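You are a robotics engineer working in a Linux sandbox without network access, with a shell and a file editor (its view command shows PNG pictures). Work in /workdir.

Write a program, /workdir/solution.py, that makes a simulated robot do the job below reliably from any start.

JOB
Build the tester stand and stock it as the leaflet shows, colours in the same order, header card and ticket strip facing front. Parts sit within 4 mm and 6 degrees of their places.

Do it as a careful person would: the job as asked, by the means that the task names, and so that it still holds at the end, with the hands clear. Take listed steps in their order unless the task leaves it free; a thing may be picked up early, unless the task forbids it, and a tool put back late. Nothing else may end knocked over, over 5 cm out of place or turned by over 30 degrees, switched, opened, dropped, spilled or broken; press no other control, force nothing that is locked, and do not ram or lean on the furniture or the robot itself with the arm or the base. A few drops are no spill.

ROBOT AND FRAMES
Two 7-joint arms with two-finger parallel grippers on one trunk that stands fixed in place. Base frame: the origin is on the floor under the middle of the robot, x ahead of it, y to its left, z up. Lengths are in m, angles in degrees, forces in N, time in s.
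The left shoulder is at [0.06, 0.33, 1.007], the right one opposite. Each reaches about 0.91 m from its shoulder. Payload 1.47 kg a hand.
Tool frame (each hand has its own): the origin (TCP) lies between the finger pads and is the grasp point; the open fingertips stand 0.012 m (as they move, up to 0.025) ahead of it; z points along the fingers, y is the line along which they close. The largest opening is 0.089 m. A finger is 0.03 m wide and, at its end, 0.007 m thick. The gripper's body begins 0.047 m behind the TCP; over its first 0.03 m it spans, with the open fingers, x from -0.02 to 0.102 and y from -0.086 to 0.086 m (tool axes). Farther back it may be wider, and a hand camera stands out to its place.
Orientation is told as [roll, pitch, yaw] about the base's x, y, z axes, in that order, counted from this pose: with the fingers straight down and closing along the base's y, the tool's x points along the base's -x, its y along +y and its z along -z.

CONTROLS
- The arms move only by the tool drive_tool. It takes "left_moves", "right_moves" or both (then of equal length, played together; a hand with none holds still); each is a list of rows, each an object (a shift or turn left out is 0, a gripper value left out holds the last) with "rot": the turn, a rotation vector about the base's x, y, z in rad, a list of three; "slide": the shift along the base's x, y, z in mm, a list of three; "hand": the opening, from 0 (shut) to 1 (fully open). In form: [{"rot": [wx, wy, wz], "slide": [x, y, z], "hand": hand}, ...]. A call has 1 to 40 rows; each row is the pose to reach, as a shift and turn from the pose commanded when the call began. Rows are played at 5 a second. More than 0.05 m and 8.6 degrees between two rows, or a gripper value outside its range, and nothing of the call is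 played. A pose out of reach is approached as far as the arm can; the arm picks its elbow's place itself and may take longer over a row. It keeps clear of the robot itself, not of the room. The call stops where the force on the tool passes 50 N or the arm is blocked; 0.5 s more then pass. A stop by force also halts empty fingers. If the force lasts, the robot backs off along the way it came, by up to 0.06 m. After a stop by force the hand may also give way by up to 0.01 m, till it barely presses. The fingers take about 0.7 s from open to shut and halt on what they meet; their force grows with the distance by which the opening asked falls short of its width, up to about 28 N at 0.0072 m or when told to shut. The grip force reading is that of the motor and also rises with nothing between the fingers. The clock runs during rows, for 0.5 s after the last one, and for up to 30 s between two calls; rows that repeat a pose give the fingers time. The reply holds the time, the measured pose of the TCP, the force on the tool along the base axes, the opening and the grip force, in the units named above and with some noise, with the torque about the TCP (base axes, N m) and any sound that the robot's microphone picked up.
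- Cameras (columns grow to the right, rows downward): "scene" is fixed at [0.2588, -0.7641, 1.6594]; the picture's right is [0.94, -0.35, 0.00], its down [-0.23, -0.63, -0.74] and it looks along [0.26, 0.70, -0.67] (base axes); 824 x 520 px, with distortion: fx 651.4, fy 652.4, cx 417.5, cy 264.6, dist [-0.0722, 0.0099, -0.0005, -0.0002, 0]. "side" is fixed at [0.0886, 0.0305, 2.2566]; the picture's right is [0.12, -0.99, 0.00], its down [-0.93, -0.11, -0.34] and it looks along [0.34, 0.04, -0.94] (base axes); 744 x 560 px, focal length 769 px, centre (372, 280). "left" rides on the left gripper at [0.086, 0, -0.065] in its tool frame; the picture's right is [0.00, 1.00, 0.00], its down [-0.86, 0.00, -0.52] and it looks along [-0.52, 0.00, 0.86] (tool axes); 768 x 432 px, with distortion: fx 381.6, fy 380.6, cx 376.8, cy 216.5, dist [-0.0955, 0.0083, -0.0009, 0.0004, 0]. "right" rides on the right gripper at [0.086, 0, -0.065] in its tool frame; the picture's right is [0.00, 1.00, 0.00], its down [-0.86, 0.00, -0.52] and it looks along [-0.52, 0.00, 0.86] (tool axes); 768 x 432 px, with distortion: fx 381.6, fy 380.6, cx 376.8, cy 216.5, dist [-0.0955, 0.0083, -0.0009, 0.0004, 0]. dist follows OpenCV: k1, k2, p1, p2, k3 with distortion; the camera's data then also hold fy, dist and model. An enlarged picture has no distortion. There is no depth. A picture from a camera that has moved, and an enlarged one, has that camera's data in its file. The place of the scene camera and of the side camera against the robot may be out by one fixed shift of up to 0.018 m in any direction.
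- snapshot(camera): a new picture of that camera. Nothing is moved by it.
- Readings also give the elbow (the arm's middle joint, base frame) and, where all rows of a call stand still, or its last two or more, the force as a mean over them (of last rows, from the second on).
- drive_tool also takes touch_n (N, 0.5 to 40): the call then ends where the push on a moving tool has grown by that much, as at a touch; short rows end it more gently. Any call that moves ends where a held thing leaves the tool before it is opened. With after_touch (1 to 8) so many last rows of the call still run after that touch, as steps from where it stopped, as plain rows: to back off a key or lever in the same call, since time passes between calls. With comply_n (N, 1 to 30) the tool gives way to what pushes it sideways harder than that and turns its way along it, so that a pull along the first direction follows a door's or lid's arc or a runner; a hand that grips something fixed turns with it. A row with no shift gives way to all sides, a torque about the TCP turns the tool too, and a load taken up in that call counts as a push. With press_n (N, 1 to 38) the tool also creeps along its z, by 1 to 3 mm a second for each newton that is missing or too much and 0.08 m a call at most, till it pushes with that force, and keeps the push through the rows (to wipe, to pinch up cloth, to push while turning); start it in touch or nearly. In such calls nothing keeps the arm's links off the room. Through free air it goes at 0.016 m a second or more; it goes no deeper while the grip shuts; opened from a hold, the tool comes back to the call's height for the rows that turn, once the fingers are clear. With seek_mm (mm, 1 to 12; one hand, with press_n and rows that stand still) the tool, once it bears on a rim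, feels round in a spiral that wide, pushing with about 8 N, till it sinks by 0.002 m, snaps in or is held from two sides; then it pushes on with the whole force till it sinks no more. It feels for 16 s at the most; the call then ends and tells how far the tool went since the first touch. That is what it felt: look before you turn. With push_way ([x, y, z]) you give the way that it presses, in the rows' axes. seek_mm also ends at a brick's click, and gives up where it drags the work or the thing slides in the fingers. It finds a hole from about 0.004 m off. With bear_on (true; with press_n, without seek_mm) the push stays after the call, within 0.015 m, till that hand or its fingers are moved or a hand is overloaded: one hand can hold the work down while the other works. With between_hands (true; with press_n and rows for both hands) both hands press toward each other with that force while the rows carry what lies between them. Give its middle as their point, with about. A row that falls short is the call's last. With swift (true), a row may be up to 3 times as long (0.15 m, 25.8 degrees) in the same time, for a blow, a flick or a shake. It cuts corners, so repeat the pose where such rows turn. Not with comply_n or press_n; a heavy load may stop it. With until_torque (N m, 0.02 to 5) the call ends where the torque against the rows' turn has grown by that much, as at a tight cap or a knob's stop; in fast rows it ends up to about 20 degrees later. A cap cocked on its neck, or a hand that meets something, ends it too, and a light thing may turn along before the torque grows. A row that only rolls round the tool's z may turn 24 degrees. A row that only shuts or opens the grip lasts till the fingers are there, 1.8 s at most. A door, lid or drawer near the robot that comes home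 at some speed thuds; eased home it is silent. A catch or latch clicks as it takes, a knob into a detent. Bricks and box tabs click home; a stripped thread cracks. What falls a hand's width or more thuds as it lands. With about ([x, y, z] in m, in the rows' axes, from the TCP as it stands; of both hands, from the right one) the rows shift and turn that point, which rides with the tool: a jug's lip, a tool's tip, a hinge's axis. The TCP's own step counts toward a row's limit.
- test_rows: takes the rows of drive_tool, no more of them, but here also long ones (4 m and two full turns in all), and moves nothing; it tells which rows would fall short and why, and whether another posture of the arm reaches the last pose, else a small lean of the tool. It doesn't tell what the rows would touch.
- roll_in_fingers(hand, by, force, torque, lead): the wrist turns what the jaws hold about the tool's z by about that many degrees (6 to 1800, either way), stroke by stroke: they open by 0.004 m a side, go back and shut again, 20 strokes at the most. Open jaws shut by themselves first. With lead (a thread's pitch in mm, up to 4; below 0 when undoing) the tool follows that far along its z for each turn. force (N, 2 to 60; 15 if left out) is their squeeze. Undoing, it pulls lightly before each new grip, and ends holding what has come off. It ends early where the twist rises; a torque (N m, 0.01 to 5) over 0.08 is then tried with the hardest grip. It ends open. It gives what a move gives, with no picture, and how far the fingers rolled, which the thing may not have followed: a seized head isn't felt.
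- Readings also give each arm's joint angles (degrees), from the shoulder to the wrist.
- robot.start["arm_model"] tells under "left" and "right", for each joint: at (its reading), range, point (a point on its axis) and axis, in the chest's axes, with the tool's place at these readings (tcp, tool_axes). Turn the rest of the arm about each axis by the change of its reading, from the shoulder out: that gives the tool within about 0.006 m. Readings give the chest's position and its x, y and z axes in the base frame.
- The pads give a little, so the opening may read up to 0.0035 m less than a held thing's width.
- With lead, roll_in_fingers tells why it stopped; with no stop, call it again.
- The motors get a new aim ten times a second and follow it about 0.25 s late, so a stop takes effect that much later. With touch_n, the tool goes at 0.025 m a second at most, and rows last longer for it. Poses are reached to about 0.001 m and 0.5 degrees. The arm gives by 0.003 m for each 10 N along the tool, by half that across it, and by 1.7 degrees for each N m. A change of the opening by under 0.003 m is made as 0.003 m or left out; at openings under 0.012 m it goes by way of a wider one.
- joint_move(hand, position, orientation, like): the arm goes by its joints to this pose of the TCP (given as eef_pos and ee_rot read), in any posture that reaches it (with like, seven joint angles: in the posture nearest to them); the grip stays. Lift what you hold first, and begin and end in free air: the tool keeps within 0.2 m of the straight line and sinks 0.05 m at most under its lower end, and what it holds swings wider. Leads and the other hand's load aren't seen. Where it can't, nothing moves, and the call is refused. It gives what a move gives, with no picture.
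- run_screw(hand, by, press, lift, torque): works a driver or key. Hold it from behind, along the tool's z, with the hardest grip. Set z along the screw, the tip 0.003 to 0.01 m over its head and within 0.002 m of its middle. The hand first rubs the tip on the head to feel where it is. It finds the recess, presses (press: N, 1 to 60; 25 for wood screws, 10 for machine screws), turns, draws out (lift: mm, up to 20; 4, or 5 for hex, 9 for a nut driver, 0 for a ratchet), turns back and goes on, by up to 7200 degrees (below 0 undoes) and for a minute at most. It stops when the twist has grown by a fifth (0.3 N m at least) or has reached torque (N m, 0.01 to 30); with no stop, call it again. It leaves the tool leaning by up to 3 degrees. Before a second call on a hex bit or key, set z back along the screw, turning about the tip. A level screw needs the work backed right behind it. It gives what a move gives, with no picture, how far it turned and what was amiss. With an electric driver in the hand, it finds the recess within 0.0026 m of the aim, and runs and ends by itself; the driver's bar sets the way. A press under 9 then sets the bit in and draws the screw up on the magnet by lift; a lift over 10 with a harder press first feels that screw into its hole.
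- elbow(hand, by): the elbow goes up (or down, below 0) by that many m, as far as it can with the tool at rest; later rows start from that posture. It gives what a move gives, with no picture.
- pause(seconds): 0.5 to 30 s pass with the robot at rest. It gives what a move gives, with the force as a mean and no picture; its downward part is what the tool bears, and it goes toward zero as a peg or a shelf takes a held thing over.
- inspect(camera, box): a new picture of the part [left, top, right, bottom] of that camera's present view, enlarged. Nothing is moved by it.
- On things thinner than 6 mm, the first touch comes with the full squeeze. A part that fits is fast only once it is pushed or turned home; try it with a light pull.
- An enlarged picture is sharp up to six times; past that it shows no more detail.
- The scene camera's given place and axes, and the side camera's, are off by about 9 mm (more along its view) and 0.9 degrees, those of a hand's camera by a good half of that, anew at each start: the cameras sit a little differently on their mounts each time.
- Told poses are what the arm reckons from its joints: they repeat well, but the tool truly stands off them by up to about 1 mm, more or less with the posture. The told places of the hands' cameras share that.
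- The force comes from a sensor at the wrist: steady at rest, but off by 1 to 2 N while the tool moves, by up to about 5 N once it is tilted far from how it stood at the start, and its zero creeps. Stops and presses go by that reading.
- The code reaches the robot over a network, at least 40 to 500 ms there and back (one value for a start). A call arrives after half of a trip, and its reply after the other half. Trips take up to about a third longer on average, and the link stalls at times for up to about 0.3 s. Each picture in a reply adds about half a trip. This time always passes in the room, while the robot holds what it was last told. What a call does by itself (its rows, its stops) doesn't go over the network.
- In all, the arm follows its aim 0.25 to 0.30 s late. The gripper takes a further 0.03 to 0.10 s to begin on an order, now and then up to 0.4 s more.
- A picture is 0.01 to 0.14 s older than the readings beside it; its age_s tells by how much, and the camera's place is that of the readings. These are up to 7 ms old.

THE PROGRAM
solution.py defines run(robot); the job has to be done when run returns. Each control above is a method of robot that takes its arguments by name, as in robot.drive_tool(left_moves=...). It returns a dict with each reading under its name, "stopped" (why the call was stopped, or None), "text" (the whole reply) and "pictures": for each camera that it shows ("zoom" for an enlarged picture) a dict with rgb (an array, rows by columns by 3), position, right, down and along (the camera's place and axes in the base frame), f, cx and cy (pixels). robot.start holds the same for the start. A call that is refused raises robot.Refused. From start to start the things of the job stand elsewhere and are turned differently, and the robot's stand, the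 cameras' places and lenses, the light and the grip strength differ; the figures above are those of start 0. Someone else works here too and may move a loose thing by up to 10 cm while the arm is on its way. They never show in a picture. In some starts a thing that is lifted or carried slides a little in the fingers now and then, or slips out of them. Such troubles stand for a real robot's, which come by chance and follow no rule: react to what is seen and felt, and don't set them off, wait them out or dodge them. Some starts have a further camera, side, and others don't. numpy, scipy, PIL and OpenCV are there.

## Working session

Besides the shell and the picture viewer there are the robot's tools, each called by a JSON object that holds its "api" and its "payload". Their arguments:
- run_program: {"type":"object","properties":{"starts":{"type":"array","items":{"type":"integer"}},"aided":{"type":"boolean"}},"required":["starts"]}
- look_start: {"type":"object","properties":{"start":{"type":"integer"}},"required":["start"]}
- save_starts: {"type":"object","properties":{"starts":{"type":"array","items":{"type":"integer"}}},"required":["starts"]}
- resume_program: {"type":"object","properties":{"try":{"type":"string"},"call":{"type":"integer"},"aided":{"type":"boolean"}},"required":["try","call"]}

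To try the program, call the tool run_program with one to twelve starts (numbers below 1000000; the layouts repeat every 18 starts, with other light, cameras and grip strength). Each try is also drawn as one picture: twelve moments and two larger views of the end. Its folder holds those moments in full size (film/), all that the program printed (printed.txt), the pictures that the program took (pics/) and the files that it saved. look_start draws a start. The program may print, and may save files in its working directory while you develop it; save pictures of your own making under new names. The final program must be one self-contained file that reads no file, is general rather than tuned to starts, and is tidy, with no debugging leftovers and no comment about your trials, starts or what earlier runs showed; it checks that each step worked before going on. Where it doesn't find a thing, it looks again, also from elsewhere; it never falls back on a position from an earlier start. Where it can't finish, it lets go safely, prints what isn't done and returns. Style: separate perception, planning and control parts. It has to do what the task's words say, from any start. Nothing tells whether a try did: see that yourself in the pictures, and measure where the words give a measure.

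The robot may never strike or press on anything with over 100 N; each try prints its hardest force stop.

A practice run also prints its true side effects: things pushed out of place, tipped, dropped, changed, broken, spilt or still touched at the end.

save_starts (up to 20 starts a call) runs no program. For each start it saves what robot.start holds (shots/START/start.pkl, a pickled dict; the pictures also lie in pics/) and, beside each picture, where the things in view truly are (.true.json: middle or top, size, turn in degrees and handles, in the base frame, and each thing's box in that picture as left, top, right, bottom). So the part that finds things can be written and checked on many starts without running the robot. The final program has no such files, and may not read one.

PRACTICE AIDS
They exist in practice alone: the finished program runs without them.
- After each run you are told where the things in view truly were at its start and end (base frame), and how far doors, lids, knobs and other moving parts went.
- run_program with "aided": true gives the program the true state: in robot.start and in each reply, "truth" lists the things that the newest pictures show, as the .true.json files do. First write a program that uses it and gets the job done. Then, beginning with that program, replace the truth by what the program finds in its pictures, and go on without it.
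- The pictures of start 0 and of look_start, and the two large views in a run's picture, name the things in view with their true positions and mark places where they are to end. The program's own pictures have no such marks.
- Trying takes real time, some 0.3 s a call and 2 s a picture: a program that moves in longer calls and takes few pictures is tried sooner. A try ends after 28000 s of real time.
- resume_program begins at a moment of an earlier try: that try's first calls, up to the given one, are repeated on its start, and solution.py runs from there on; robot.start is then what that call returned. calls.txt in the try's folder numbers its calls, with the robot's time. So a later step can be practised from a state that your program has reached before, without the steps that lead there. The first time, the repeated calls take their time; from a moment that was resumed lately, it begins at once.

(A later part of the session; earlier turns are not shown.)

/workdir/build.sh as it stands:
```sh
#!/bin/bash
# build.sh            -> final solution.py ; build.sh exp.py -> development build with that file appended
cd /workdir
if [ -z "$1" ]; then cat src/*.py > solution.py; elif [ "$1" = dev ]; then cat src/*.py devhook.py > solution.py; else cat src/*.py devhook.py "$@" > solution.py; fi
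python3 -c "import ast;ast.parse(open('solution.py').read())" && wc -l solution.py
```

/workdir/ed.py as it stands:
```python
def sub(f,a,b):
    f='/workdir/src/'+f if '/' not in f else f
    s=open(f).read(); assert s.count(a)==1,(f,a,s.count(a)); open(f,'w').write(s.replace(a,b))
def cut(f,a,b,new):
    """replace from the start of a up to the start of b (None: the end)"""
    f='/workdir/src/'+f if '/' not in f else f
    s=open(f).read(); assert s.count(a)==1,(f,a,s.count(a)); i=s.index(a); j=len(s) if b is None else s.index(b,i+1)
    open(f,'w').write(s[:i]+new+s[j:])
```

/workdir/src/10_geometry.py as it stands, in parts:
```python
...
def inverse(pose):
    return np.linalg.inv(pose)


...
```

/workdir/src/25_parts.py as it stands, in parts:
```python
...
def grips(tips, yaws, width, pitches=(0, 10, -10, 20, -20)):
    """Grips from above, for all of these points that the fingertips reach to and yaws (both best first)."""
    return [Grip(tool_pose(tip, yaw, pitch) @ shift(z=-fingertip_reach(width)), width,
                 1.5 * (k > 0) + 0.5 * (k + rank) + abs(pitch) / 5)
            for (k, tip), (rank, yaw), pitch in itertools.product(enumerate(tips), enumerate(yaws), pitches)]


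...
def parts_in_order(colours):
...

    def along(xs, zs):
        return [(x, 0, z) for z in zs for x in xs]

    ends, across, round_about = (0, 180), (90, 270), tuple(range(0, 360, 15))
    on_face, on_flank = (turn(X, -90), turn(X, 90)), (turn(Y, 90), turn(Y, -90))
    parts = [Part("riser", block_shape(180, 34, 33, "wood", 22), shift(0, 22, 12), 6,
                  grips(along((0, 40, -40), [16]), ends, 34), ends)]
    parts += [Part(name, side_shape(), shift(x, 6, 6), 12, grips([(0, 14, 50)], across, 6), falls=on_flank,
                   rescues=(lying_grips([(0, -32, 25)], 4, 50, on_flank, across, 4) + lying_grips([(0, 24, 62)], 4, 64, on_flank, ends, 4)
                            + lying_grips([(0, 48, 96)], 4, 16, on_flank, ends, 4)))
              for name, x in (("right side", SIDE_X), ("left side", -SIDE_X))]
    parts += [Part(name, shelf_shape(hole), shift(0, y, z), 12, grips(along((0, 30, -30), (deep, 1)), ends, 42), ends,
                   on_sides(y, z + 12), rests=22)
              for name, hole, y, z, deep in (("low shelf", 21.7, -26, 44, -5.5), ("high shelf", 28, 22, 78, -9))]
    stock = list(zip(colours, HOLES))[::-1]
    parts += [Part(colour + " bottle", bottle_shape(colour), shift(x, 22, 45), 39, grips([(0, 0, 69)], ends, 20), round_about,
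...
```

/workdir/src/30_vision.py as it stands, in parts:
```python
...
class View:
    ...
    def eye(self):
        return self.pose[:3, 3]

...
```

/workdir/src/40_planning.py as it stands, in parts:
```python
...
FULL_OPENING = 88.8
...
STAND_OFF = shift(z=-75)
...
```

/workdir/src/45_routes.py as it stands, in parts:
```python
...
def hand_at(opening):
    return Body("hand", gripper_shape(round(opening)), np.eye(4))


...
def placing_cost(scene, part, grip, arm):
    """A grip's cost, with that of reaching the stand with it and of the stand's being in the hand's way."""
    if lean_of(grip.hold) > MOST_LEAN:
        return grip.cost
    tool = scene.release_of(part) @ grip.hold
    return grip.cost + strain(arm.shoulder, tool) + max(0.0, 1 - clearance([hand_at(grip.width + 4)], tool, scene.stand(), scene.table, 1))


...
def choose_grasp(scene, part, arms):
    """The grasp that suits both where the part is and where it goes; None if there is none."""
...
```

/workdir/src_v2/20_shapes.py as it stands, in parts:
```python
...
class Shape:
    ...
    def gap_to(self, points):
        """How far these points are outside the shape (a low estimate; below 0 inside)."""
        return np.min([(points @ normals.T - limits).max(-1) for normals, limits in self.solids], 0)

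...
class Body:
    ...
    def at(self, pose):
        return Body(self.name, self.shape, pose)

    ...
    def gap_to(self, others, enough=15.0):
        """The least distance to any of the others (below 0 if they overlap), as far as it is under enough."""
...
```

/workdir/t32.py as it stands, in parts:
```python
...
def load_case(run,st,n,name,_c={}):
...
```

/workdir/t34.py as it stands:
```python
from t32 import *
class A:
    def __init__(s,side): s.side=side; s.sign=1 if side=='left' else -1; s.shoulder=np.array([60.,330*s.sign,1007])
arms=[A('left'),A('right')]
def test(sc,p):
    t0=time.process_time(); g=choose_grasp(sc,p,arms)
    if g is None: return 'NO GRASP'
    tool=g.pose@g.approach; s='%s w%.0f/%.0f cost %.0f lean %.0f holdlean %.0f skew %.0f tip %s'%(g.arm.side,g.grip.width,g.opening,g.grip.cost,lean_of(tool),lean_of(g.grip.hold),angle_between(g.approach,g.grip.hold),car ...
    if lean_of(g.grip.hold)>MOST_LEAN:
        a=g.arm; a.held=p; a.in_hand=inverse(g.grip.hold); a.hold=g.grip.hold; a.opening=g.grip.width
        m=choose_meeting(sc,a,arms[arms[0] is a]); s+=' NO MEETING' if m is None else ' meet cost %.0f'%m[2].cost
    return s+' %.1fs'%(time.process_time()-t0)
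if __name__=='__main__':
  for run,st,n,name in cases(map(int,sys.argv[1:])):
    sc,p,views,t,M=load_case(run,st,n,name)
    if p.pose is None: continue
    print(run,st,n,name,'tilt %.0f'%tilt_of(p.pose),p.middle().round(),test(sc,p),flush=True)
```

```bash
cd /workdir && cat t32.py exp.py devhook.py fl.sh
```

```text
"""offline seek of fallen parts on recorded views"""
from lib import *
import re,time
TN={'riser':'riser','left side':'stand side','right side':'stand side','low shelf':'small-hole','high shelf':'large-hole','ticket strip':'strip','header card':'header'}
def cases(runs):
    for run in runs:
        for d in sorted(glob.glob('runs/%03d_start*'%run)):
            st=int(d.split('start')[1]); seen=set(); prev=''
            for l in open(d+'/log.txt'):
                m=re.match(r"\[(\d+)\]   seek (.*?) \[.*T\[.*\] t(\d+)",l)
                if 'search_table' in l: prev='t'
                if 'revise' in l: prev='r'
                if m and prev=='r' and int(m[3])>2 and (m[2],m[3]) not in seen:
                    seen.add((m[2],m[3])); yield run,st,int(m[1]),m[2]
def load_case(run,st,n,name,_c={}):
    if (run,st) not in _c: _c.clear(); _c[run,st]=meta(run,st)
    M=_c[run,st]; ns=[r['n'] for r in M if 'k' in r and r['n']<=n][-3:]
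    views=[view_at(run,st,k,M) for k in ns]; sc=scene_at([r for r in M if r['n']>n][0]); 
    order=[k.split()[0] for k in views[0].rec['state']['poses'] if 'bottle' in k][::-1]; P={p.name:p for p in parts_in_order(order)}
    for p in sc.parts: p.seat,p.anchors=P[p.name].seat,P[p.name].anchors
    p=sc.named(name); key=TN.get(name) or name.replace(' bottle',' tester').replace(' balm',' lip')
    T=[t for v in views for t in v.rec['truth'] if key in t['name']]
    t=min(T,key=lambda t:np.linalg.norm(1000*np.array(t['centre'])-p.middle())) if T and p.pose is not None else None
    return sc,p,views,t,M
if __name__=='__main__':
  for run,st,n,name in cases(map(int,sys.argv[1:])):
    sc,p,views,t,M=load_case(run,st,n,name)
    if t is None: continue
    old=p.pose; place=p.middle(); p.pose=None; t0=time.process_time()
    seek(sc,p,Search(views,sc.obstacles()),np.clip(place[:2]+[[-200],[200]],*TABLE_AREA),True)
    f=lambda pose:'None' if pose is None else 'err %4.1f tilt %3.0f'%(np.linalg.norm(p.at(pose).middle()-1000*np.array(t['centre'])),90-abs(90-tilt_of(pose)))
    print(run,st,n,name,'true',90-abs(90-t['tilt']),'| old',f(old),'| new',f(p.pose),'%.1fs'%(time.process_time()-t0),flush=True)


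# experiment: let chosen parts fall once early in the carry, to practise the rescue
_MODE='MODE'
_drop={}
_call2=Rig.call
def _dropping_call(self,control,**kw):
    arm=_drop.get('arm')
    if arm is not None and control=='drive_tool' and arm.side+'_moves' in kw and arm.held is not None:
        k=_drop.pop('row'); _drop.pop('arm'); rows=kw[arm.side+'_moves'][:k+3]; name=arm.held.name
        rows=[dict(r,**({'hand':min(1,(arm.opening+10)/FULL_OPENING)} if i>=k else {})) for i,r in enumerate(rows)]
        arm.note_hold(None); _call2(self,control,**{arm.side+'_moves':rows}); arm.aim=arm.pose
        log('DROPPED',name,'row',k)
        raise Trouble('dropped on purpose')
    return _call2(self,control,**kw)
Rig.call=_dropping_call
def _build(self):
    scene=self.scene; seed=int(abs(self.rig.readings['left_eef_pos'][0]*1e4+self.rig.readings['right_eef_pos'][1]*1e5))+SEED
    rng=np.random.default_rng(seed); pick=self.pick; seen=set()
    def dropping(part):
        arm=pick(part)
        if part.name not in seen and rng.random()<(0.35 if part.shape.barrels else 0.7): _drop.update(arm=arm,row=int(rng.integers(1,3)))
        seen.add(part.name)
        return arm
    self.pick=dropping
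    self.persist(self.lookout.survey); self.persist(self.bring_plinth, scene.plinth)
    for part in scene.parts:
        name=part.name
        if any(scene.named(n) not in scene.built for n,_ in part.anchors) or 'bottle' in name and scene.named('riser') not in scene.built: continue
        try: self.persist(lambda:self.install(part),part)
        except Trouble:
            log('GAVE UP',name)
            if self.rig.holder(): self.persist(lambda:self.set_down(self.rig.holder()))
        if name=='riser': self.persist(self.draw_tray)
    self.mend()
Job.build=_build
# appended to development builds only
import pickle as _pk, os as _os, time as _tm, traceback as _tb
_LOG=open('log.txt','w'); _RAW=open('raw.txt','w'); _META=open('meta.pkl','wb')
def log(*a): print('[%d]'%_count[0],*a,file=_LOG,flush=True)
np.set_printoptions(precision=2,suppress=True,linewidth=170)
def keep(name,obj): _pk.dump(obj,open(name+'.pkl','wb'))
_call=Rig.call; _count=[0]; _job=[None]; _truth={}; _npic=[0]
def _state():
    j=_job[0]
    if j is None: return None
    s=j.scene
    return dict(poses={b.name:b.pose for b in [s.plinth]+s.parts},built=[p.name for p in s.built],fixtures={n:b.pose for n,b in s.fixtures.items()},
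                held={a.side:a.held and a.held.name for a in j.rig.arms},in_hand={a.side:a.in_hand for a in j.rig.arms},white={a.side:a.white for a in j.rig.arms},
                mount={a.side:a.mount for a in j.rig.arms},aim={a.side:a.aim for a in j.rig.arms})
def _logged(self,control,**kw):
    before=_state()
    r=_call(self,control,**kw); _count[0]+=1
    if control not in('snapshot','inspect'):
        print('#',_count[0],control,{k:(len(v),v[-1]) if k.endswith('moves') else v for k,v in kw.items()},file=_RAW); print(r['text'].split('truth')[0][:1500],file=_RAW,flush=True)
        extra=[l for l in r['text'].split('truth')[0].split('\n') if l and not l.startswith(('t:','left_','right_','chest','left joints','right joints','stopped in row')) or l.startswith('stopped in row') and 'as much as was asked' not in l]
        if extra: log('   >>',' | '.join(extra)[:260])
    T=r.get('truth') or []
    if isinstance(T,dict): T=T.get('things',[])
    rec=dict(n=_count[0],control=control,state=before,readings={k:v for k,v in self.readings.items() if k not in('pictures','text','arm_model','truth')},truth=T)
    if r.get('pictures'):
        _truth['now']=T; rec['k']=_npic[0]; _npic[0]+=1; rec['side']=kw['camera']
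        rec['picture']={k:v for k,v in next(iter(r['pictures'].values())).items() if k!='rgb'}
    _pk.dump(rec,_META); _META.flush()
    return r
Rig.call=_logged
_init=Job.__init__
def _init2(self,robot): _init(self,robot); _job[0]=self
Job.__init__=_init2
_TN={'plinth':'plinth','riser':'riser','left side':'stand side','right side':'stand side','low shelf':'small-hole','high shelf':'large-hole','ticket strip':'strip','header card':'header'}
def vs_truth(b):
    key=_TN.get(b.name) or b.name.replace(' bottle',' tester').replace(' balm',' lip')
    c=[t for t in _truth.get('now',[]) if key in t['name']]
    if not c or b.pose is None: return ''
    t=min(c,key=lambda t:np.linalg.norm(1000*np.array(t['centre'])-b.middle()))
    return 'T[%.1f %.1f %.1f] t%s'%(*(b.middle()-1000*np.array(t['centre'])),t['tilt'])
def wrap_method(cls,name,before=None,after=None):
    f=getattr(cls,name)
    def g(self,*a,**k):
        if before: before(self,*a,**k)
        r=f(self,*a,**k)
        if after: after(self,r,*a,**k)
        return r
    setattr(cls,name,g)
def six(p): return '[%.1f %.1f %.1f|%.1f %.1f %.1f]'%(*p[:3,3],*np.degrees(Rotation.from_matrix(p[:3,:3]).as_rotvec()))
_last={}
def _gauged(L,r,arm,part,*a,**k):
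    s=L.scene; ih=''; share=_last['sh'][part.name]
    if arm.held: ih='dh '+six(inverse(_last['ih'])@arm.in_hand)
    log('  gauge'+'*'*bool(k.get('thorough')),part.name,'off',six(inverse(s.place_of(part))@part.pose),'share %.2f/%.2f'%(share,_last['sh']['plinth']),ih,'ds %.1f'%distance(_last['pl'],s.plinth.pose),vs_truth(part),'w%.1f'%arm.opening)
def _pre(L,arm,*a,**k): _last['ih']=arm.in_hand; _last['pl']=L.scene.plinth.pose
wrap_method(Lookout,'gauge',_pre,_gauged)
wrap_method(Job,'pick',lambda j,p,*a,**k:log('PICK',p.name,None if p.pose is None else p.pose[:3,3].round(1),'t',j.rig.readings['t']))
wrap_method(Job,'seat',lambda j,a,p,*r,**k:log('SEAT',p.name,a.side,'w%.1f'%a.opening,'hand',six(a.in_hand)))
wrap_method(Job,'recover',lambda j,s,n:log('RECOVER',s and s.name,n))
wrap_method(Job,'set_down',lambda j,a:log('SETDOWN',a.held.name))
wrap_method(Lookout,'revise',lambda L,p:log('  revise',np.round(p)))
wrap_method(Lookout,'search_table',lambda L:log('  search_table',[p.name for p in L.scene.lost()]))
wrap_method(Lookout,'calibrate',None,lambda j,r,*a,**k:log('calibrated',[six(a.mount) for a in j.rig.arms],'table %.2f'%j.scene.table))
wrap_method(Lookout,'survey',None,lambda j,r:log('survey',[(p.name,None) for p in j.scene.parts if p.pose is None]))
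wrap_method(Arm,'feel_to',None,lambda a,r,g,*x,**k:r and log('  touch',a.side,'short by',(a.pose[:3,3]-g[:3,3]).round(2),a.reading('wrist_force')))
wrap_method(Job,'line_up',None,lambda j,r,a,p,n:log('  lined',six(inverse(j.scene.place_of(p))@p.pose)))
wrap_method(Search,'polish',None,lambda s,r,*a,**k:_last.__setitem__('merit',r[1]))
wrap_method(Search,'find',None,lambda s,r,p,st,lv,*a,**k:_last.setdefault('finds',[]).append('%.2f'%r[1]))
def wrap_function(name,after,before=None):
    f=globals()[name]
    def g(*a,**k):
        b=before(*a,**k) if before else None
        r=f(*a,**k); after(r,b,*a,**k); return r
    globals()[name]=g
wrap_function('confirm',lambda r,old,s,p,v,*a,**k:(len(v)==1 or not r) and log('  confirm',p.name,r,'m%.2f'%_last['merit'],six(inverse(old)@p.pose),vs_truth(p)),lambda s,p,*a,**k:p.pose)
wrap_function('seek',lambda r,b,s,p,se,ar,fallen:(fallen or p.pose is None) and log('  seek',p.name,_last['finds'],None if p.pose is None else '%s tilt %.0f yaw %.0f'%(p.middle().round(),tilt_of(p.pose),yaw_of(p.pose)),vs_truth(p)),lambda *a:_last.__setitem__('finds',[]))
wrap_function('seek_stand',lambda r,old,s,v:log('  stand',r,six(inverse(old)@s.plinth.pose),vs_truth(s.plinth)),lambda s,v:s.plinth.pose)
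wrap_function('refit_stand',lambda r,b,*a,**k:_last.__setitem__('sh',r))
wrap_function('settled',lambda r,b,s,p,v,l:log('  settled',p.name,r,'m%.2f'%_last['merit'],'off',six(inverse(s.plinth.pose@p.seat)@p.pose),'home',s.is_home(p),vs_truth(p)))
wrap_method(Job,'right_up',lambda j,p:log('RIGHT_UP'))
wrap_method(Job,'hand_over',lambda j,a:log('HAND_OVER',a.side,a.held.name,'w%.1f'%a.opening),lambda j,r,a:log('  handed','w%.1f'%r.opening,r.reading('wrist_force')))
wrap_method(Lookout,'gauge_in_air',_pre,lambda L,r,a,p:log('  in air dh',six(inverse(_last['ih'])@a.in_hand),vs_truth(p),'lean %.0f'%tilt_of(p.pose),a.reading('joint angles'),L.rig.other(a).reading('joint angles')))
wrap_method(Job,'clasp',None,lambda j,r,a,p,g:lean_of(g.hold)>50 and log('  clasp','w%.1f'%a.opening,a.reading('wrist_force'),vs_truth(p)))
wrap_method(Lookout,'faults',lambda j:log('FAULTS?'),lambda j,r:log('faults',[p.name for p in r]))
wrap_function('ink_on',lambda r,b,p,*a:log('  ink',p.name,r))
_Tinit=Trouble.__init__
def _T2(self,*a): _Tinit(self,*a); log('!! TROUBLE',*a)
Trouble.__init__=_T2
_run=run
def run(robot):
    try: _run(robot); log('END t',_job[0].rig.readings['t'],'cpu %.0f'%_tm.process_time())
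    except Exception: log('CRASH',_tb.format_exc())
#!/bin/bash
# fl.sh run start from-pattern [n]
sed -n "/$3/,\$p" runs/$(printf %03d $1)_start$2/log.txt | grep -v '^  File\|^    \|^ *~\|^ *\^\|Traceback\|lined\|  gauge \|  stand True\|  revise\|RECOVER' | head -${4:-40} | cut -c1-${5:-200}
```

```bash
cd /workdir && python3 - <<'E'
from ed import *
sub('src/25_parts.py','grips([(0, 14, 50)], across, 6), falls=on_flank,','grips([(0, 14, 50), (0, -26, 21)], across, 6), falls=on_flank,')
E
./build.sh dev; python3 t34.py 22 24 2>&1 | cut -c1-170
```

```text
2445 solution.py
22 0 118 left side tilt 33 [665. 495. 792.] left w6/20 cost 0 lean 33 holdlean 0 skew 0 tip [ 0. 14. 50.] 0.1s
22 0 198 ticket strip tilt 90 [ 553. -114.  760.] right w32/46 cost 10 lean 0 holdlean 90 skew 0 tip [43. -3. 16.] meet cost 0 0.1s
22 0 217 ticket strip tilt 90 [ 558. -112.  759.] right w32/46 cost 10 lean 0 holdlean 90 skew 0 tip [43.  3. 16.] meet cost 0 0.1s
22 0 271 header card tilt 76 [693. 429. 763.] left w80/89 cost 12 lean 14 holdlean 90 skew 0 tip [20. -3. 40.] meet cost 2 0.1s
22 0 327 header card tilt 90 [ 419. -399.  743.] right w80/89 cost 10 lean 0 holdlean 90 skew 0 tip [45. -3. 40.] meet cost 0 0.1s
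22 0 375 header card tilt 70 [463. 442. 755.] NO GRASP
22 1 233 yellow bottle tilt 90 [799. -79. 754.] right w26/40 cost 11 lean 15 holdlean 90 skew 0 tip [ 7.  0. 18.] meet cost 0 0.6s
22 1 294 green bottle tilt 90 [ 609. -453.  755.] right w26/40 cost 10 lean 0 holdlean 90 skew 0 tip [ 7.  0. 30.] meet cost 0 0.5s
22 1 358 blue balm tilt 90 [494. -20. 750.] NO GRASP
22 2 268 yellow bottle tilt 21 [ 735. -247.  804.] right w20/34 cost 2 lean 11 holdlean 10 skew 0 tip [ 0.  0. 69.] 0.3s
22 2 438 yellow balm tilt 90 [ 642. -526.  750.] right w20/34 cost 10 lean 0 holdlean 90 skew 0 tip [ 6.  0. 22.] meet cost 0 0.3s
22 3 201 left side tilt 90 [656. 401. 770.] left w64/78 cost 10 lean 0 holdlean 90 skew 0 tip [ 4. 24. 62.] meet cost 0 0.1s
22 3 258 ticket strip tilt 126 [ 557. -210.  755.] NO GRASP
22 3 320 header card tilt 77 [704. 339. 765.] left w80/89 cost 14 lean 17 holdlean 90 skew 0 tip [45.  3. 40.] meet cost 2 0.1s
22 3 366 header card tilt 90 [ 510. -403.  742.] right w80/89 cost 10 lean 0 holdlean 90 skew 0 tip [45.  3. 40.] meet cost 0 0.1s
22 4 269 green bottle tilt 44 [ 706. -343.  788.] right w20/34 cost 4 lean 28 holdlean 20 skew 0 tip [ 0.  0. 69.] 0.2s
22 4 269 blue balm tilt 90 [ 717. -424.  752.] right w20/34 cost 10 lean 0 holdlean 90 skew 0 tip [ 6.  0. 22.] meet cost 0 0.3s
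22 4 465 yellow balm tilt 76 [ 587. -327.  763.] right w20/34 cost 11 lean 20 holdlean 90 skew 0 tip [ 6.  0. 22.] meet cost 0 0.4s
22 5 407 yellow balm tilt 74 [ 614. -364.  763.] right w20/28 cost 10 lean 22 holdlean 90 skew 0 tip [ 6.  0. 22.] meet cost 0 0.5s
24 0 271 blue bottle tilt 91 [817. -68. 755.] NO GRASP
24 0 324 green bottle tilt 91 [ 852. -145.  754.] right w26/34 cost 10 lean 30 holdlean 90 skew 0 tip [ 7.  0. 30.] meet cost 0 0.7s
24 0 377 yellow bottle tilt 88 [767. -44. 753.] NO GRASP
24 0 430 red bottle tilt 90 [ 516. -346.  753.] right w26/40 cost 10 lean 0 holdlean 90 skew 0 tip [ 7.  0. 30.] meet cost 0 0.6s
24 0 537 green balm tilt 91 [644.  46. 751.] left w20/34 cost 10 lean 1 holdlean 90 skew 0 tip [ 6.  0. 22.] meet cost 0 0.5s
24 0 618 red balm tilt 90 [654. -64. 769.] right w20/34 cost 11 lean 0 holdlean 90 skew 0 tip [ 6.  0. 22.] meet cost 0 0.3s
24 0 690 ticket strip tilt 0 [338.  87. 759.] NO GRASP
24 1 112 right side tilt 71 [667. 419. 776.] left w16/30 cost 10 lean 19 holdlean 90 skew 0 tip [ 4. 48. 96.] NO MEETING 0.2s
24 1 205 ticket strip tilt 97 [ 555. -220.  757.] right w32/46 cost 10 lean 7 holdlean 90 skew 0 tip [43.  3. 16.] meet cost 0 0.1s
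24 10 155 left side tilt 3 [716. 310. 800.] left w6/20 cost 0 lean 3 holdlean 0 skew 0 tip [ 0. 14. 50.] 0.1s
24 10 303 blue bottle tilt 110 [ 806. -259.  764.] right w26/40 cost 25 lean 20 holdlean 125 skew 0 tip [ 7.  0. 30.] meet cost 4 0.4s
24 10 490 blue balm tilt 90 [561. -87. 750.] right w20/34 cost 11 lean 0 holdlean 90 skew 0 tip [ 6.  0. 22.] meet cost 0 0.3s
24 10 627 ticket strip tilt 62 [ 611. -326.  753.] right w32/46 cost 10 lean 28 holdlean 90 skew 0 tip [43.  3. 16.] meet cost 0 0.2s
24 13 60 riser tilt 0 [441. 444. 756.] left w34/48 cost 0 lean 0 holdlean 0 skew 0 tip [ 0.  0. 16.] 0.0s
24 13 109 right side tilt 8 [711. 398. 799.] left w6/14 cost 0 lean 0 holdlean 0 skew 8 tip [ 0. 14. 50.] 0.2s
24 13 116 left side tilt 8 [711. 397. 799.] left w6/14 cost 0 lean 0 holdlean 0 skew 8 tip [ 0. 14. 50.] 0.2s
24 15 110 right side tilt 71 [664. 419. 775.] left w16/30 cost 10 lean 19 holdlean 90 skew 0 tip [ 4. 48. 96.] NO MEETING 0.2s
24 15 182 ticket strip tilt 8 [ 572. -225.  762.] right w4/18 cost 0 lean 8 holdlean 0 skew 0 tip [ 0.  0. 18.] 0.1s
24 4 93 right side tilt 8 [721. 419. 800.] left w6/20 cost 0 lean 0 holdlean 0 skew 8 tip [ 0. 14. 50.] 0.1s
24 4 225 ticket strip tilt 171 [ 577. -224.  760.] NO GRASP
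24 6 143 left side tilt 76 [660. 519. 772.] left w16/30 cost 10 lean 14 holdlean 90 skew 0 tip [ 4. 48. 96.] NO MEETING 0.2s
24 8 154 left side tilt 74 [662. 288. 773.] left w16/30 cost 10 lean 16 holdlean 90 skew 0 tip [ 4. 48. 96.] NO MEETING 0.2s
```

```bash
cd /workdir && cat src/58_looking* src/55_moving* src/50_control*
```

```text
# ======================================================================================
# Looking about
# ======================================================================================

class Lookout:
    """Takes the cameras to where they are needed and keeps the scene up to date."""

    def __init__(self, rig, scene, mover):
        self.rig, self.scene, self.mover = rig, scene, mover
        self.survey_views, self.surveyed = {}, None

    def free_arm(self, place):
        return min((arm for arm in self.rig.arms if arm.held is None), key=lambda arm: -arm.sign * place[1])

    def survey(self):
        """Find the plinth and all parts, calibrate the cameras on them and read the leaflet."""
        scene, arms = self.scene, self.rig.arms
        scene.plinth.pose, scene.parts = None, []
        views = self.survey_views = {arm: [] for arm in arms}
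        for arm in sorted(arms, key=lambda arm: -abs(arm.pose[1, 3])):
            arm.move(overview(380 * arm.sign), opening=FULL_OPENING)
            views[arm].append(arm.look())
        for arm in arms:
            arm.move(overview(130 * arm.sign))
            views[arm].append(arm.look())
            arm.white = white_of(np.concatenate([view.rgb for view in views[arm]]))
            for view in views[arm]:
                view.white = arm.white
            if scene.plinth.pose is None:
                self.find_plinth(arm, views[arm])
            for yaw in (-90 * arm.sign, 90 * arm.sign, 15 * arm.sign):
                arm.move(vantage(arm.shoulder, scene.plinth.middle(), yaw, 20, 330))
                views[arm].append(arm.look())
            arm.move(overview(380 * arm.sign))
        self.calibrate(level_known=False)
        self.surveyed = scene.plinth.pose
        scene.parts = parts_in_order(self.read_leaflet())
        seek_lost(scene, sum(views.values(), []))
        if scene.lost():
            self.search_table()
        if any(scene.named(name).pose is None for name in [*IN_PARTS_TRAY, "ticket strip"]):
            raise Trouble("the trays' parts were not all found")
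        scene.note_trays()

    def find_plinth(self, arm, views):
        for pose in (overview(0), overview(130 * arm.sign, 420), overview(-130 * arm.sign), None):
            found, merit = Search(views).find(self.scene.plinth, UPRIGHT, TABLE_LEVELS, TABLE_AREA)
            if merit > FOUND:
                self.scene.plinth.pose = found
                return
            if pose is not None:
                arm.move(pose)
                views.append(arm.look())
        raise Trouble("the plinth was not found")

    def calibrate(self, level_known):
        mounts = calibrate(self.scene, list(self.survey_views.values()), level_known)
        if mounts is None:
            raise Trouble("the cameras do not agree on the plinth")
        for arm, mount in zip(self.survey_views, mounts):
            arm.mount = mount

    def calibrate_at(self, level):
        """Calibrate again now that the table's height is known. The plinth may have been moved since the survey."""
        scene = self.scene
        now, scene.plinth.pose = scene.plinth.pose, self.surveyed
        scene.plinth.pose = shift(z=level - scene.table) @ scene.plinth.pose
        self.calibrate(level_known=True)
        scene.plinth.pose = flat(*now[:2, 3], level, yaw_of(now))

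    def read_leaflet(self):
        arm, plinth = self.rig.right, self.scene.plinth.middle()
        for aside, lean in itertools.product((-150, -250, -50, 50), (45, 55)):
            target = (TABLE_AREA[1, 0] - 30, plinth[1] + aside, self.scene.table + LEAFLET_DOT_HEIGHT)
            arm.move(vantage(arm.shoulder, np.array(target), -20, lean, 350))
            colours = self.scene.note_leaflet(arm.look())
            if colours:
                self.mover.park(arm)
                return colours
        raise Trouble("the leaflet could not be read")

    def look_round(self, place, away=330):
        """Views of a place from three sides."""
        arm, views = self.free_arm(place), []
        self.mover.make_room(arm, place - (0, 100 * arm.sign, 0))
        poses = vantages(self.scene, arm, np.asarray(place, float), 25, away)
        for share in (0.1, 0.5, 0.9) if poses else ():
            self.mover.travel(arm, poses[int(share * len(poses))], FULL_OPENING)
            views.append(arm.look())
        return views

    def search_table(self):
        """Look over the whole table for what is lost, and then closely at what turns up."""
        views, lost = [], self.scene.lost()
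        for side, places in ((1, (420, 250, 80)), (-1, (-420, -250, -80))):
            arm = self.free_arm((0, side))
            self.mover.make_room(arm, (0, places[-1] if arm.sign == side else places[0]))
            for x, y in [(600, y) for y in places] + [(410, y) for y in places[::-1]]:
                if strain(arm.shoulder, overview(y, x)) < np.inf:
                    self.mover.travel(arm, overview(y, x), FULL_OPENING)
                    views.append(arm.look())
        seek_lost(self.scene, views, fallen=True)
        for part in lost:
            if part.pose is not None:
                self.revise(part.middle())

    def revise(self, place):
        """Look round a place, and find anew whatever is not where it was thought to be."""
        scene, views = self.scene, self.look_round(place)
        if not views:
            return
        if np.linalg.norm(scene.plinth.middle() - place) < 200:
            seek_stand(scene, views)
        held = [arm.held for arm in self.rig.arms]
        for part in scene.loose():
            near = part not in held and np.abs(part.middle() - place).max() < 190
            if near and Search(views, scene.obstacles(part)).coverage(part) > 0.8 and not confirm(scene, part, views, SURE):
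                part.pose = None
        seek_lost(scene, views, np.clip(place[:2] + [[-230], [230]], *TABLE_AREA), fallen=True)

    def find_again(self, body):
        """Look for a thing near where it was last, then closely where it turns up, else everywhere."""
        place = None if body.pose is None else body.middle()
        if place is not None:
            if body not in self.scene.stand():
                body.pose = None
            place[2] = self.scene.table + 30
            self.revise(place)
            if body.pose is not None and np.linalg.norm((body.middle() - place)[:2]) > 70:
                self.revise(body.middle())
        if self.scene.lost():
            self.search_table()

    def read_print(self, part):
        """Turn a plate's pose so that the printed face is its front, with the print the right way up.
        One that lies on its print is taken to have fallen the shortest way."""
        scene, middle = self.scene, part.middle()
        arm, others = self.free_arm(middle), scene.obstacles(part)
        self.mover.make_room(arm, middle)
        points = carry(part.pose, part.shape.skin[part.shape.colour][:, 0])

        def merit(pose):
            eye = carry(pose, CAMERA_PLACE)
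            return abs(unit(eye - middle) @ part.pose[:3, 1]) * unhidden(eye, points, others).mean()

        for pose in sorted(vantages(scene, arm, middle, 45, 290), key=merit, reverse=True)[:3]:
            self.mover.travel(arm, pose, FULL_OPENING)
            view = arm.aim_at(part.corners(), 25)
            if not confirm(scene, part, [view]):
                raise Trouble(f"the {part.name} is not where it was")
            front, ink, height = ink_on(part, view, others)
            if not PLAIN < ink < PRINTED:
                _, about_z, _, about_y = half_turns(part.shape, True)
                part.pose = part.pose if front == (ink >= PRINTED) else part.pose @ about_z
                if ink >= PRINTED and height < 0.46:
                    part.pose = part.pose @ about_y
                elif ink <= PLAIN and part.stood is not None and not stands_up(part):
                    part.pose = min(part.pose, part.pose @ about_y, key=lambda pose: angle_between(part.stood, pose))
                return
        raise Trouble(f"the print on the {part.name} could not be made out")

    def views_on(self, arm, part):
        """What the cameras of both hands see of a part and its place."""
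        points = np.vstack([part.corners(), carry(self.scene.place_of(part), part.shape.corners)])
        return [arm.look(), self.rig.other(arm).aim_at(points, 45)]

    def gauge(self, arm, part, thorough=False):
        """Measure the part in the hand against the stand."""
        scene, views, pads = self.scene, self.views_on(arm, part), arm.pose @ shift(z=PAD_MIDDLE)
        part.pose = arm.pose @ squared_up(arm.in_hand, arm.hold, PAD_MIDDLE)
        if thorough:
            seek_in_hand(scene, part, views, pads)
        shares = refit_stand(scene, views, (8, 5, 3, 1.5, 1) if thorough else (3, 1.5, 1), part, pads)
        arm.note_hold(part)
        on_stand = np.mean([shares[body.name] for body in scene.framework()])
        if not thorough and min(shares[part.name], on_stand) < 0.45:
            self.gauge(arm, part, thorough=True)
        elif on_stand < 0.3:
            raise Trouble("the stand is not where it was")

    def gauge_in_air(self, giver, part):
        """Measure a part that one hand holds out to the other."""
        views = [giver.look(), self.rig.other(giver).look()]
        seek_in_hand(self.scene, part, views, giver.pose @ shift(z=PAD_MIDDLE))
        giver.note_hold(part)

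    def check_seat(self, arm, part):
        """Measure a part that was let go on the stand."""
        scene, views = self.scene, self.views_on(arm, part)
        refit_stand(scene, views, (4, 2, 1))
        if not settled(scene, part, views, STILL_THERE if part.shape.barrels else SURE):
            raise Trouble(f"the {part.name} is not seen in its place")

    def faults(self):
        """Look over the stand; returns the parts in its frame that are not seen in their places."""
        scene = self.scene
        views = self.look_round(carry(scene.plinth.pose, (0, -10, 60)))
        if not views or not seek_stand(scene, views):
            raise Trouble("the stand could not be looked over")
        shown = [part for part in scene.built if part not in scene.framework() and Search(views, scene.obstacles(part)).coverage(part) > 0.3]
        return [part for part in shown if not (settled(scene, part, views, FOUND) and scene.is_home(part))]




def overview(y, x=560):
    """High over the table, with the camera looking about straight down."""
    return tool_pose((x, y, 1080), 180, -40)


class Mover:
    """Moves the arms round everything that is known."""

    def __init__(self, rig, scene):
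        self.rig, self.scene = rig, scene

    def travel(self, arm, goal, opening=None):
        load = [hand_at(max(arm.opening, opening or 0))]
        load += [arm.held.at(arm.in_hand)] if arm.held else []
        waypoints = route(arm, goal, load, self.scene.obstacles(arm.held) + [self.rig.other(arm).body()], self.scene.table)
        if waypoints is None:
            raise Trouble(f"there is no free way for the {arm.side} hand")
        if opening is not None and opening > arm.opening + 3 and len(waypoints) > 1:
            arm.move(waypoints.pop(0))
        arm.move(*waypoints, opening=opening)

    def park(self, arm, beyond=0.0):
        """Take the hand out to its own side, well beyond this y."""
        y = arm.sign * np.clip(arm.sign * beyond + 260, 380, 620)
        if arm.held:
            goal = tool_pose((450, y, 980), swing_and_yaw(arm.aim)[1])
            if distance(arm.aim, goal) > 5:
                self.travel(arm, goal if strain(arm.shoulder, goal) < 1 else tool_pose(goal[:3, 3], -90 * arm.sign))
        elif distance(arm.aim, overview(y)) > 5:
            self.travel(arm, overview(y), FULL_OPENING)

    def make_room(self, arm, place):
        """Get the other hand out of the way if it is near this place or beyond it."""
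        other = self.rig.other(arm)
        if other.sign * (other.aim[1, 3] - place[1]) < 200:
            self.park(other, place[1])

    def withdraw(self, arm):
        """Lift the hand gently out of whatever it is at."""
        if arm.held is None and 1 < arm.opening < 75 and arm.reading("gripper_force") > 5:
            arm.grip(arm.opening + 10)
        load = [hand_at(arm.opening)] + ([arm.held.at(arm.in_hand)] if arm.held else [])
        for _ in range(4):
            if clearance(load, arm.aim, self.scene.obstacles(arm.held), self.scene.table + 60) >= MARGIN:
                return
            arm.feel_to(within_reach(arm.shoulder, raised(arm.aim, 35), FULL_STRETCH), force=12)

    def get_clear(self):
        """Lift both hands and take them out to their sides. One may have to go before the other can."""
        for last in (False, True):
            for arm in sorted(self.rig.arms, key=lambda arm: -arm.sign * arm.aim[1, 3]):
                try:
                    self.withdraw(arm)
                    self.park(arm)
                except Trouble:
                    if last:
                        raise
# ======================================================================================
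# Control: the arms, the grippers and their cameras
# ======================================================================================

TOUCH = 4.5


class Trouble(Exception):
    """A step did not work."""


class Arm:
    """One arm: its readings, the pose last commanded (aim), what it holds and its camera."""

    def __init__(self, rig, side):
        self.rig, self.side, self.sign = rig, side, 1 if side == "left" else -1
        self.shoulder = np.array([60.0, 330.0 * self.sign, 1007.0])
        self.aim, self.readings_in_aim = self.pose, 1
        self.held, self.in_hand, self.hold, self.held_width = None, None, None, 0.0
        self.mount, self.white = np.eye(4), None
        self.lens = View(rig.readings["pictures"][side])
        self.camera = inverse(self.pose) @ self.lens.told

    def reading(self, name):
        return self.rig.readings[f"{self.side}_{name}"]

    @property
    def pose(self):
        rotation = Rotation.from_euler("xyz", self.reading("ee_rot"), degrees=True).as_matrix()
        return frame(rotation @ FINGERS_DOWN, 1000 * np.array(self.reading("eef_pos")))

    @property
    def opening(self):
        return 1000 * self.reading("width")

    def body(self):
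        return Body(self.side + " hand", gripper_shape(round(self.opening)), self.pose)

    def winding(self):
        """How far the wrist is wound, with the sign that its last joint shows near the stop."""
        joint = self.reading("joint angles")[6] * self.sign
        return joint + wrap(winding(self.shoulder, self.aim) - joint)

    def note_hold(self, part):
        """From now on the part moves with the hand (None: nothing does)."""
        self.held, self.in_hand = part, None if part is None else inverse(self.pose) @ part.pose

    def take(self, body, hold, width):
        """Shut the fingers on a body of this width."""
        self.grip(0)
        if not -3.6 < self.opening - width < 3.0 or self.opening < 1 or distance(self.pose, self.aim) > 5:
            raise Trouble(f"the {body.name} was missed")
        self.note_hold(body)
        self.hold, self.held_width = hold, self.opening

    def let_go(self, spare):
        self.note_hold(None)
        self.grip(self.opening + spare)

    def check_hold(self, stopped=None):
        if self.held is not None and (self.opening < self.held_width - 2 or "left the tool" in (stopped or "")):
            name = self.held.name
            self.note_hold(None)
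            raise Trouble(f"the {name} slipped out of the fingers")

    def _row(self, pose, opening):
        row = {"slide": (pose[:3, 3] - self.aim[:3, 3]).tolist(), "rot": rotvec_between(self.aim, pose).tolist()}
        if opening is not None:
            row["hand"] = float(np.clip(opening / FULL_OPENING, 0, 1))
        return row

    def play(self, poses, opening=None, **options):
        """Run through these poses, one a row. Returns why it was stopped early, or None."""
        poses, stopped, short = list(poses), None, False
        while poses and not stopped and not short:
            count = 1
            while count < min(len(poses), 40) and angle_between(self.aim, poses[count]) < 170:
                count += 1
            batch, poses = poses[:count], poses[count:]
            rows = {self.side + "_moves": [self._row(pose, opening) for pose in batch]}
            stopped = self.rig.call("drive_tool", **rows, **options)["stopped"]
            pressed, resting = "press_n" in options, batch[-1] is self.aim
            off_aim = distance(self.pose, batch[-1]) > 5 or angle_between(self.pose, batch[-1]) > 3
            short = off_aim and not (stopped or pressed or resting)
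            if stopped and "touch_n" in options:
                self.aim, self.readings_in_aim = nearest_on([self.aim] + batch, self.pose), 2
            elif stopped or short or pressed:
                self.aim, self.readings_in_aim = self.pose, 1
            else:
                self.aim = batch[-1]
        if self.held is not None:
            self.held.pose = self.pose @ self.in_hand
        for arm in self.rig.arms:
            arm.check_hold(stopped if arm is self else None)
        if short:
            raise Trouble(f"the {self.side} arm fell short")
        return stopped

    def line_to(self, *goals, step=40.0):
        poses, start, wound = [], self.aim, self.winding()
        for goal in goals:
            leg, wound = path(self.shoulder, start, goal, wound, step)
            poses, start = poses + leg, goal
        return poses + [start]

    def move(self, *goals, opening=None, step=40.0):
        """Go through free air, in straight lines, to each of the goals. The joints stick a little, so the
        tool scatters round the commanded pose; the mean of the readings keeps the aim true to that."""
        stopped = self.play(self.line_to(*goals, step=step), opening)
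        if stopped:
            raise Trouble(f"the {self.side} arm was stopped: {stopped}")
        self.readings_in_aim = min(self.readings_in_aim + 1, 8)
        self.aim = between(self.aim, self.pose, 1 / self.readings_in_aim)

    def feel_to(self, *goals, force=TOUCH, step=5.0):
        """Go slowly to each of the goals; returns whether a touch ended the move."""
        return bool(self.play(self.line_to(*goals, step=step), touch_n=force))

    def grip(self, opening):
        self.play([self.aim], opening)

    def aim_at(self, points, pad):
        return self.look(self.box_round(points, pad))

    def box_round(self, points, pad):
        """The part of the camera's view (left, top, right, bottom) that shows the points and a pad (mm) round them."""
        self.lens.pose = self.pose @ self.camera @ self.mount
        pixels, pad = self.lens.project(points), pad * self.lens.scale_at(points).mean()
        return np.clip([pixels.min(0) - pad, pixels.max(0) + pad], 0, self.lens.size).ravel()

    def look(self, box=None):
        """A picture of the hand's camera, or an enlarged part of its view."""
        if box is None:
            picture = self.rig.call("snapshot", camera=self.side)["pictures"][self.side]
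        else:
            picture = self.rig.call("inspect", camera=self.side, box=[int(edge) for edge in box])["pictures"]["zoom"]
        view = View(picture, self.mount, self.white)
        view.blockers = [arm.body() for arm in self.rig.arms]
        return view


class Rig:
    """The robot with its latest readings."""

    def __init__(self, robot):
        self.robot, self.readings = robot, robot.start
        self.arms = self.left, self.right = Arm(self, "left"), Arm(self, "right")

    def other(self, arm):
        return self.right if arm is self.left else self.left

    def holder(self):
        return next((arm for arm in self.arms if arm.held is not None), None)

    def call(self, control, **arguments):
        try:
            reply = getattr(self.robot, control)(**arguments)
        except self.robot.Refused as refusal:
            raise Trouble(f"{control} was refused: {refusal}") from refusal
        if "left_eef_pos" in reply:
            self.readings = reply
        return reply
```

```bash
cd /workdir && cat > t35.py <<'E'
from t34 import *
sc,p,views,t,M=load_case(24,1,112,'right side')
g=choose_grasp(sc,p,arms); hold=g.grip.hold
print(hold.round(2))
giving=hand_at(min(16+14,FULL_OPENING)).at(hold)
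for tip in [(0,14,50),(0,-26,21),(0,-30,21),(0,-36,21),(0,0,45),(0,-40,21)]:
  for grip in grips([tip],(90,270),6):
    taking=[hand_at(26).at(grip.hold@b) for b in (np.eye(4),STAND_OFF)]
    print(tip,round(grip.cost,1),'%.2f'%(inverse(hold)[2,:3]@grip.hold[:3,2]),[round(h.gap_to([giving],20),1) for h in taking],[round(placing_cost(sc,p,grip,a),1) for a in arms])
E
python3 t35.py
```

```text
[[ -0.     0.     1.   -20.86]
 [  0.     1.     0.    48.  ]
 [ -1.     0.    -0.    96.  ]
 [  0.     0.     0.     1.  ]]
(0, 14, 50) 0.0 0.00 [np.float64(-6.5), np.float64(13.4)] [0.0, 0.0]
(0, 14, 50) 2.0 0.00 [np.float64(-3.2), np.float64(14.8)] [2.0, 2.0]
(0, 14, 50) 2.0 0.00 [np.float64(-7.1), np.float64(9.6)] [2.0, np.float64(2.1)]
(0, 14, 50) 4.0 0.00 [np.float64(-6.0), np.float64(17.5)] [4.0, 4.0]
(0, 14, 50) 4.0 0.00 [np.float64(-6.5), np.float64(8.8)] [4.0, np.float64(4.4)]
(0, 14, 50) 0.5 0.00 [np.float64(-6.5), np.float64(13.4)] [0.5, 0.5]
(0, 14, 50) 2.5 0.00 [np.float64(-7.1), np.float64(9.6)] [2.5, 2.5]
(0, 14, 50) 2.5 0.00 [np.float64(-3.2), np.float64(14.8)] [2.5, 2.5]
(0, 14, 50) 4.5 0.00 [np.float64(-6.5), np.float64(8.8)] [4.5, 4.5]
(0, 14, 50) 4.5 0.00 [np.float64(-6.0), np.float64(17.5)] [4.5, 4.5]
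(0, -26, 21) 0.0 0.00 [np.float64(-3.5), 20] [0.0, 0.0]
(0, -26, 21) 2.0 0.00 [np.float64(-3.5), 20] [2.0, 2.0]
(0, -26, 21) 2.0 0.00 [np.float64(-7.8), np.float64(12.7)] [2.0, 2.0]
(0, -26, 21) 4.0 0.00 [np.float64(6.0), 20] [4.0, 4.0]
(0, -26, 21) 4.0 0.00 [np.float64(-16.5), np.float64(-1.6)] [4.0, np.float64(4.1)]
(0, -26, 21) 0.5 0.00 [np.float64(-9.9), 20] [0.5, 0.5]
(0, -26, 21) 2.5 0.00 [np.float64(-15.0), np.float64(12.7)] [2.5, 2.5]
(0, -26, 21) 2.5 0.00 [np.float64(-3.5), 20] [2.5, 2.5]
(0, -26, 21) 4.5 0.00 [np.float64(-16.5), np.float64(-1.6)] [4.5, 4.5]
(0, -26, 21) 4.5 0.00 [np.float64(6.0), 20] [4.5, 4.5]
(0, -30, 21) 0.0 0.00 [np.float64(-3.5), 20] [0.0, 0.0]
(0, -30, 21) 2.0 0.00 [np.float64(-2.4), 20] [2.0, 2.0]
(0, -30, 21) 2.0 0.00 [np.float64(-6.9), np.float64(16.7)] [2.0, 2.0]
(0, -30, 21) 4.0 0.00 [np.float64(8.8), 20] [4.0, 4.0]
(0, -30, 21) 4.0 0.00 [np.float64(-15.1), np.float64(2.2)] [4.0, np.float64(4.1)]
(0, -30, 21) 0.5 0.00 [np.float64(-9.9), 20] [0.5, 0.5]
(0, -30, 21) 2.5 0.00 [np.float64(-16.5), np.float64(16.7)] [2.5, 2.5]
(0, -30, 21) 2.5 0.00 [np.float64(-2.4), 20] [2.5, 2.5]
(0, -30, 21) 4.5 0.00 [np.float64(-15.1), np.float64(2.2)] [4.5, 4.5]
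(0, -30, 21) 4.5 0.00 [np.float64(8.8), 20] [4.5, 4.5]
(0, -36, 21) 0.0 0.00 [np.float64(-3.5), 20] [0.0, 0.0]
(0, -36, 21) 2.0 0.00 [np.float64(3.3), 20] [2.0, 2.0]
(0, -36, 21) 2.0 0.00 [np.float64(-5.9), np.float64(17.5)] [2.0, 2.0]
(0, -36, 21) 4.0 0.00 [np.float64(14.4), 20] [4.0, 4.0]
(0, -36, 21) 4.0 0.00 [np.float64(-9.5), np.float64(6.8)] [4.0, np.float64(4.1)]
(0, -36, 21) 0.5 0.00 [np.float64(-9.9), 20] [0.5, 0.5]
(0, -36, 21) 2.5 0.00 [np.float64(-17.6), np.float64(17.5)] [2.5, 2.5]
(0, -36, 21) 2.5 0.00 [np.float64(2.3), 20] [2.5, 2.5]
(0, -36, 21) 4.5 0.00 [np.float64(-12.7), np.float64(6.8)] [4.5, 4.5]
(0, -36, 21) 4.5 0.00 [np.float64(13.8), 20] [4.5, 4.5]
(0, 0, 45) 0.0 0.00 [np.float64(-5.1), np.float64(10.5)] [0.0, 0.0]
(0, 0, 45) 2.0 0.00 [np.float64(-6.3), np.float64(17.5)] [2.0, 2.0]
(0, 0, 45) 2.0 0.00 [np.float64(-6.3), np.float64(4.6)] [2.0, 2.0]
(0, 0, 45) 4.0 0.00 [np.float64(-5.9), np.float64(19.9)] [4.0, 4.0]
(0, 0, 45) 4.0 0.00 [np.float64(-7.1), np.float64(1.2)] [np.float64(4.6), np.float64(4.9)]
(0, 0, 45) 0.5 0.00 [np.float64(-5.1), np.float64(10.5)] [0.5, 0.5]
(0, 0, 45) 2.5 0.00 [np.float64(-6.3), np.float64(4.6)] [2.5, 2.5]
(0, 0, 45) 2.5 0.00 [np.float64(-6.3), np.float64(17.5)] [2.5, 2.5]
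(0, 0, 45) 4.5 0.00 [np.float64(-7.1), np.float64(1.2)] [np.float64(5.1), np.float64(5.1)]
(0, 0, 45) 4.5 0.00 [np.float64(-5.9), np.float64(19.9)] [4.5, 4.5]
(0, -40, 21) 0.0 0.00 [np.float64(-3.5), 20] [0.0, 0.0]
(0, -40, 21) 2.0 0.00 [np.float64(7.0), 20] [2.0, 2.0]
(0, -40, 21) 2.0 0.00 [np.float64(-3.5), np.float64(19.6)] [2.0, 2.0]
(0, -40, 21) 4.0 0.00 [np.float64(16.4), 20] [4.0, 4.0]
(0, -40, 21) 4.0 0.00 [np.float64(-7.4), np.float64(9.6)] [4.0, np.float64(4.0)]
(0, -40, 21) 0.5 0.00 [np.float64(-9.0), 20] [0.5, 0.5]
(0, -40, 21) 2.5 0.00 [np.float64(-19.4), np.float64(19.6)] [2.5, 2.5]
(0, -40, 21) 2.5 0.00 [np.float64(3.0), 20] [2.5, 2.5]
(0, -40, 21) 4.5 0.00 [np.float64(-15.0), np.float64(9.6)] [4.5, 4.5]
(0, -40, 21) 4.5 0.00 [np.float64(15.2), 20] [4.5, 4.5]
```

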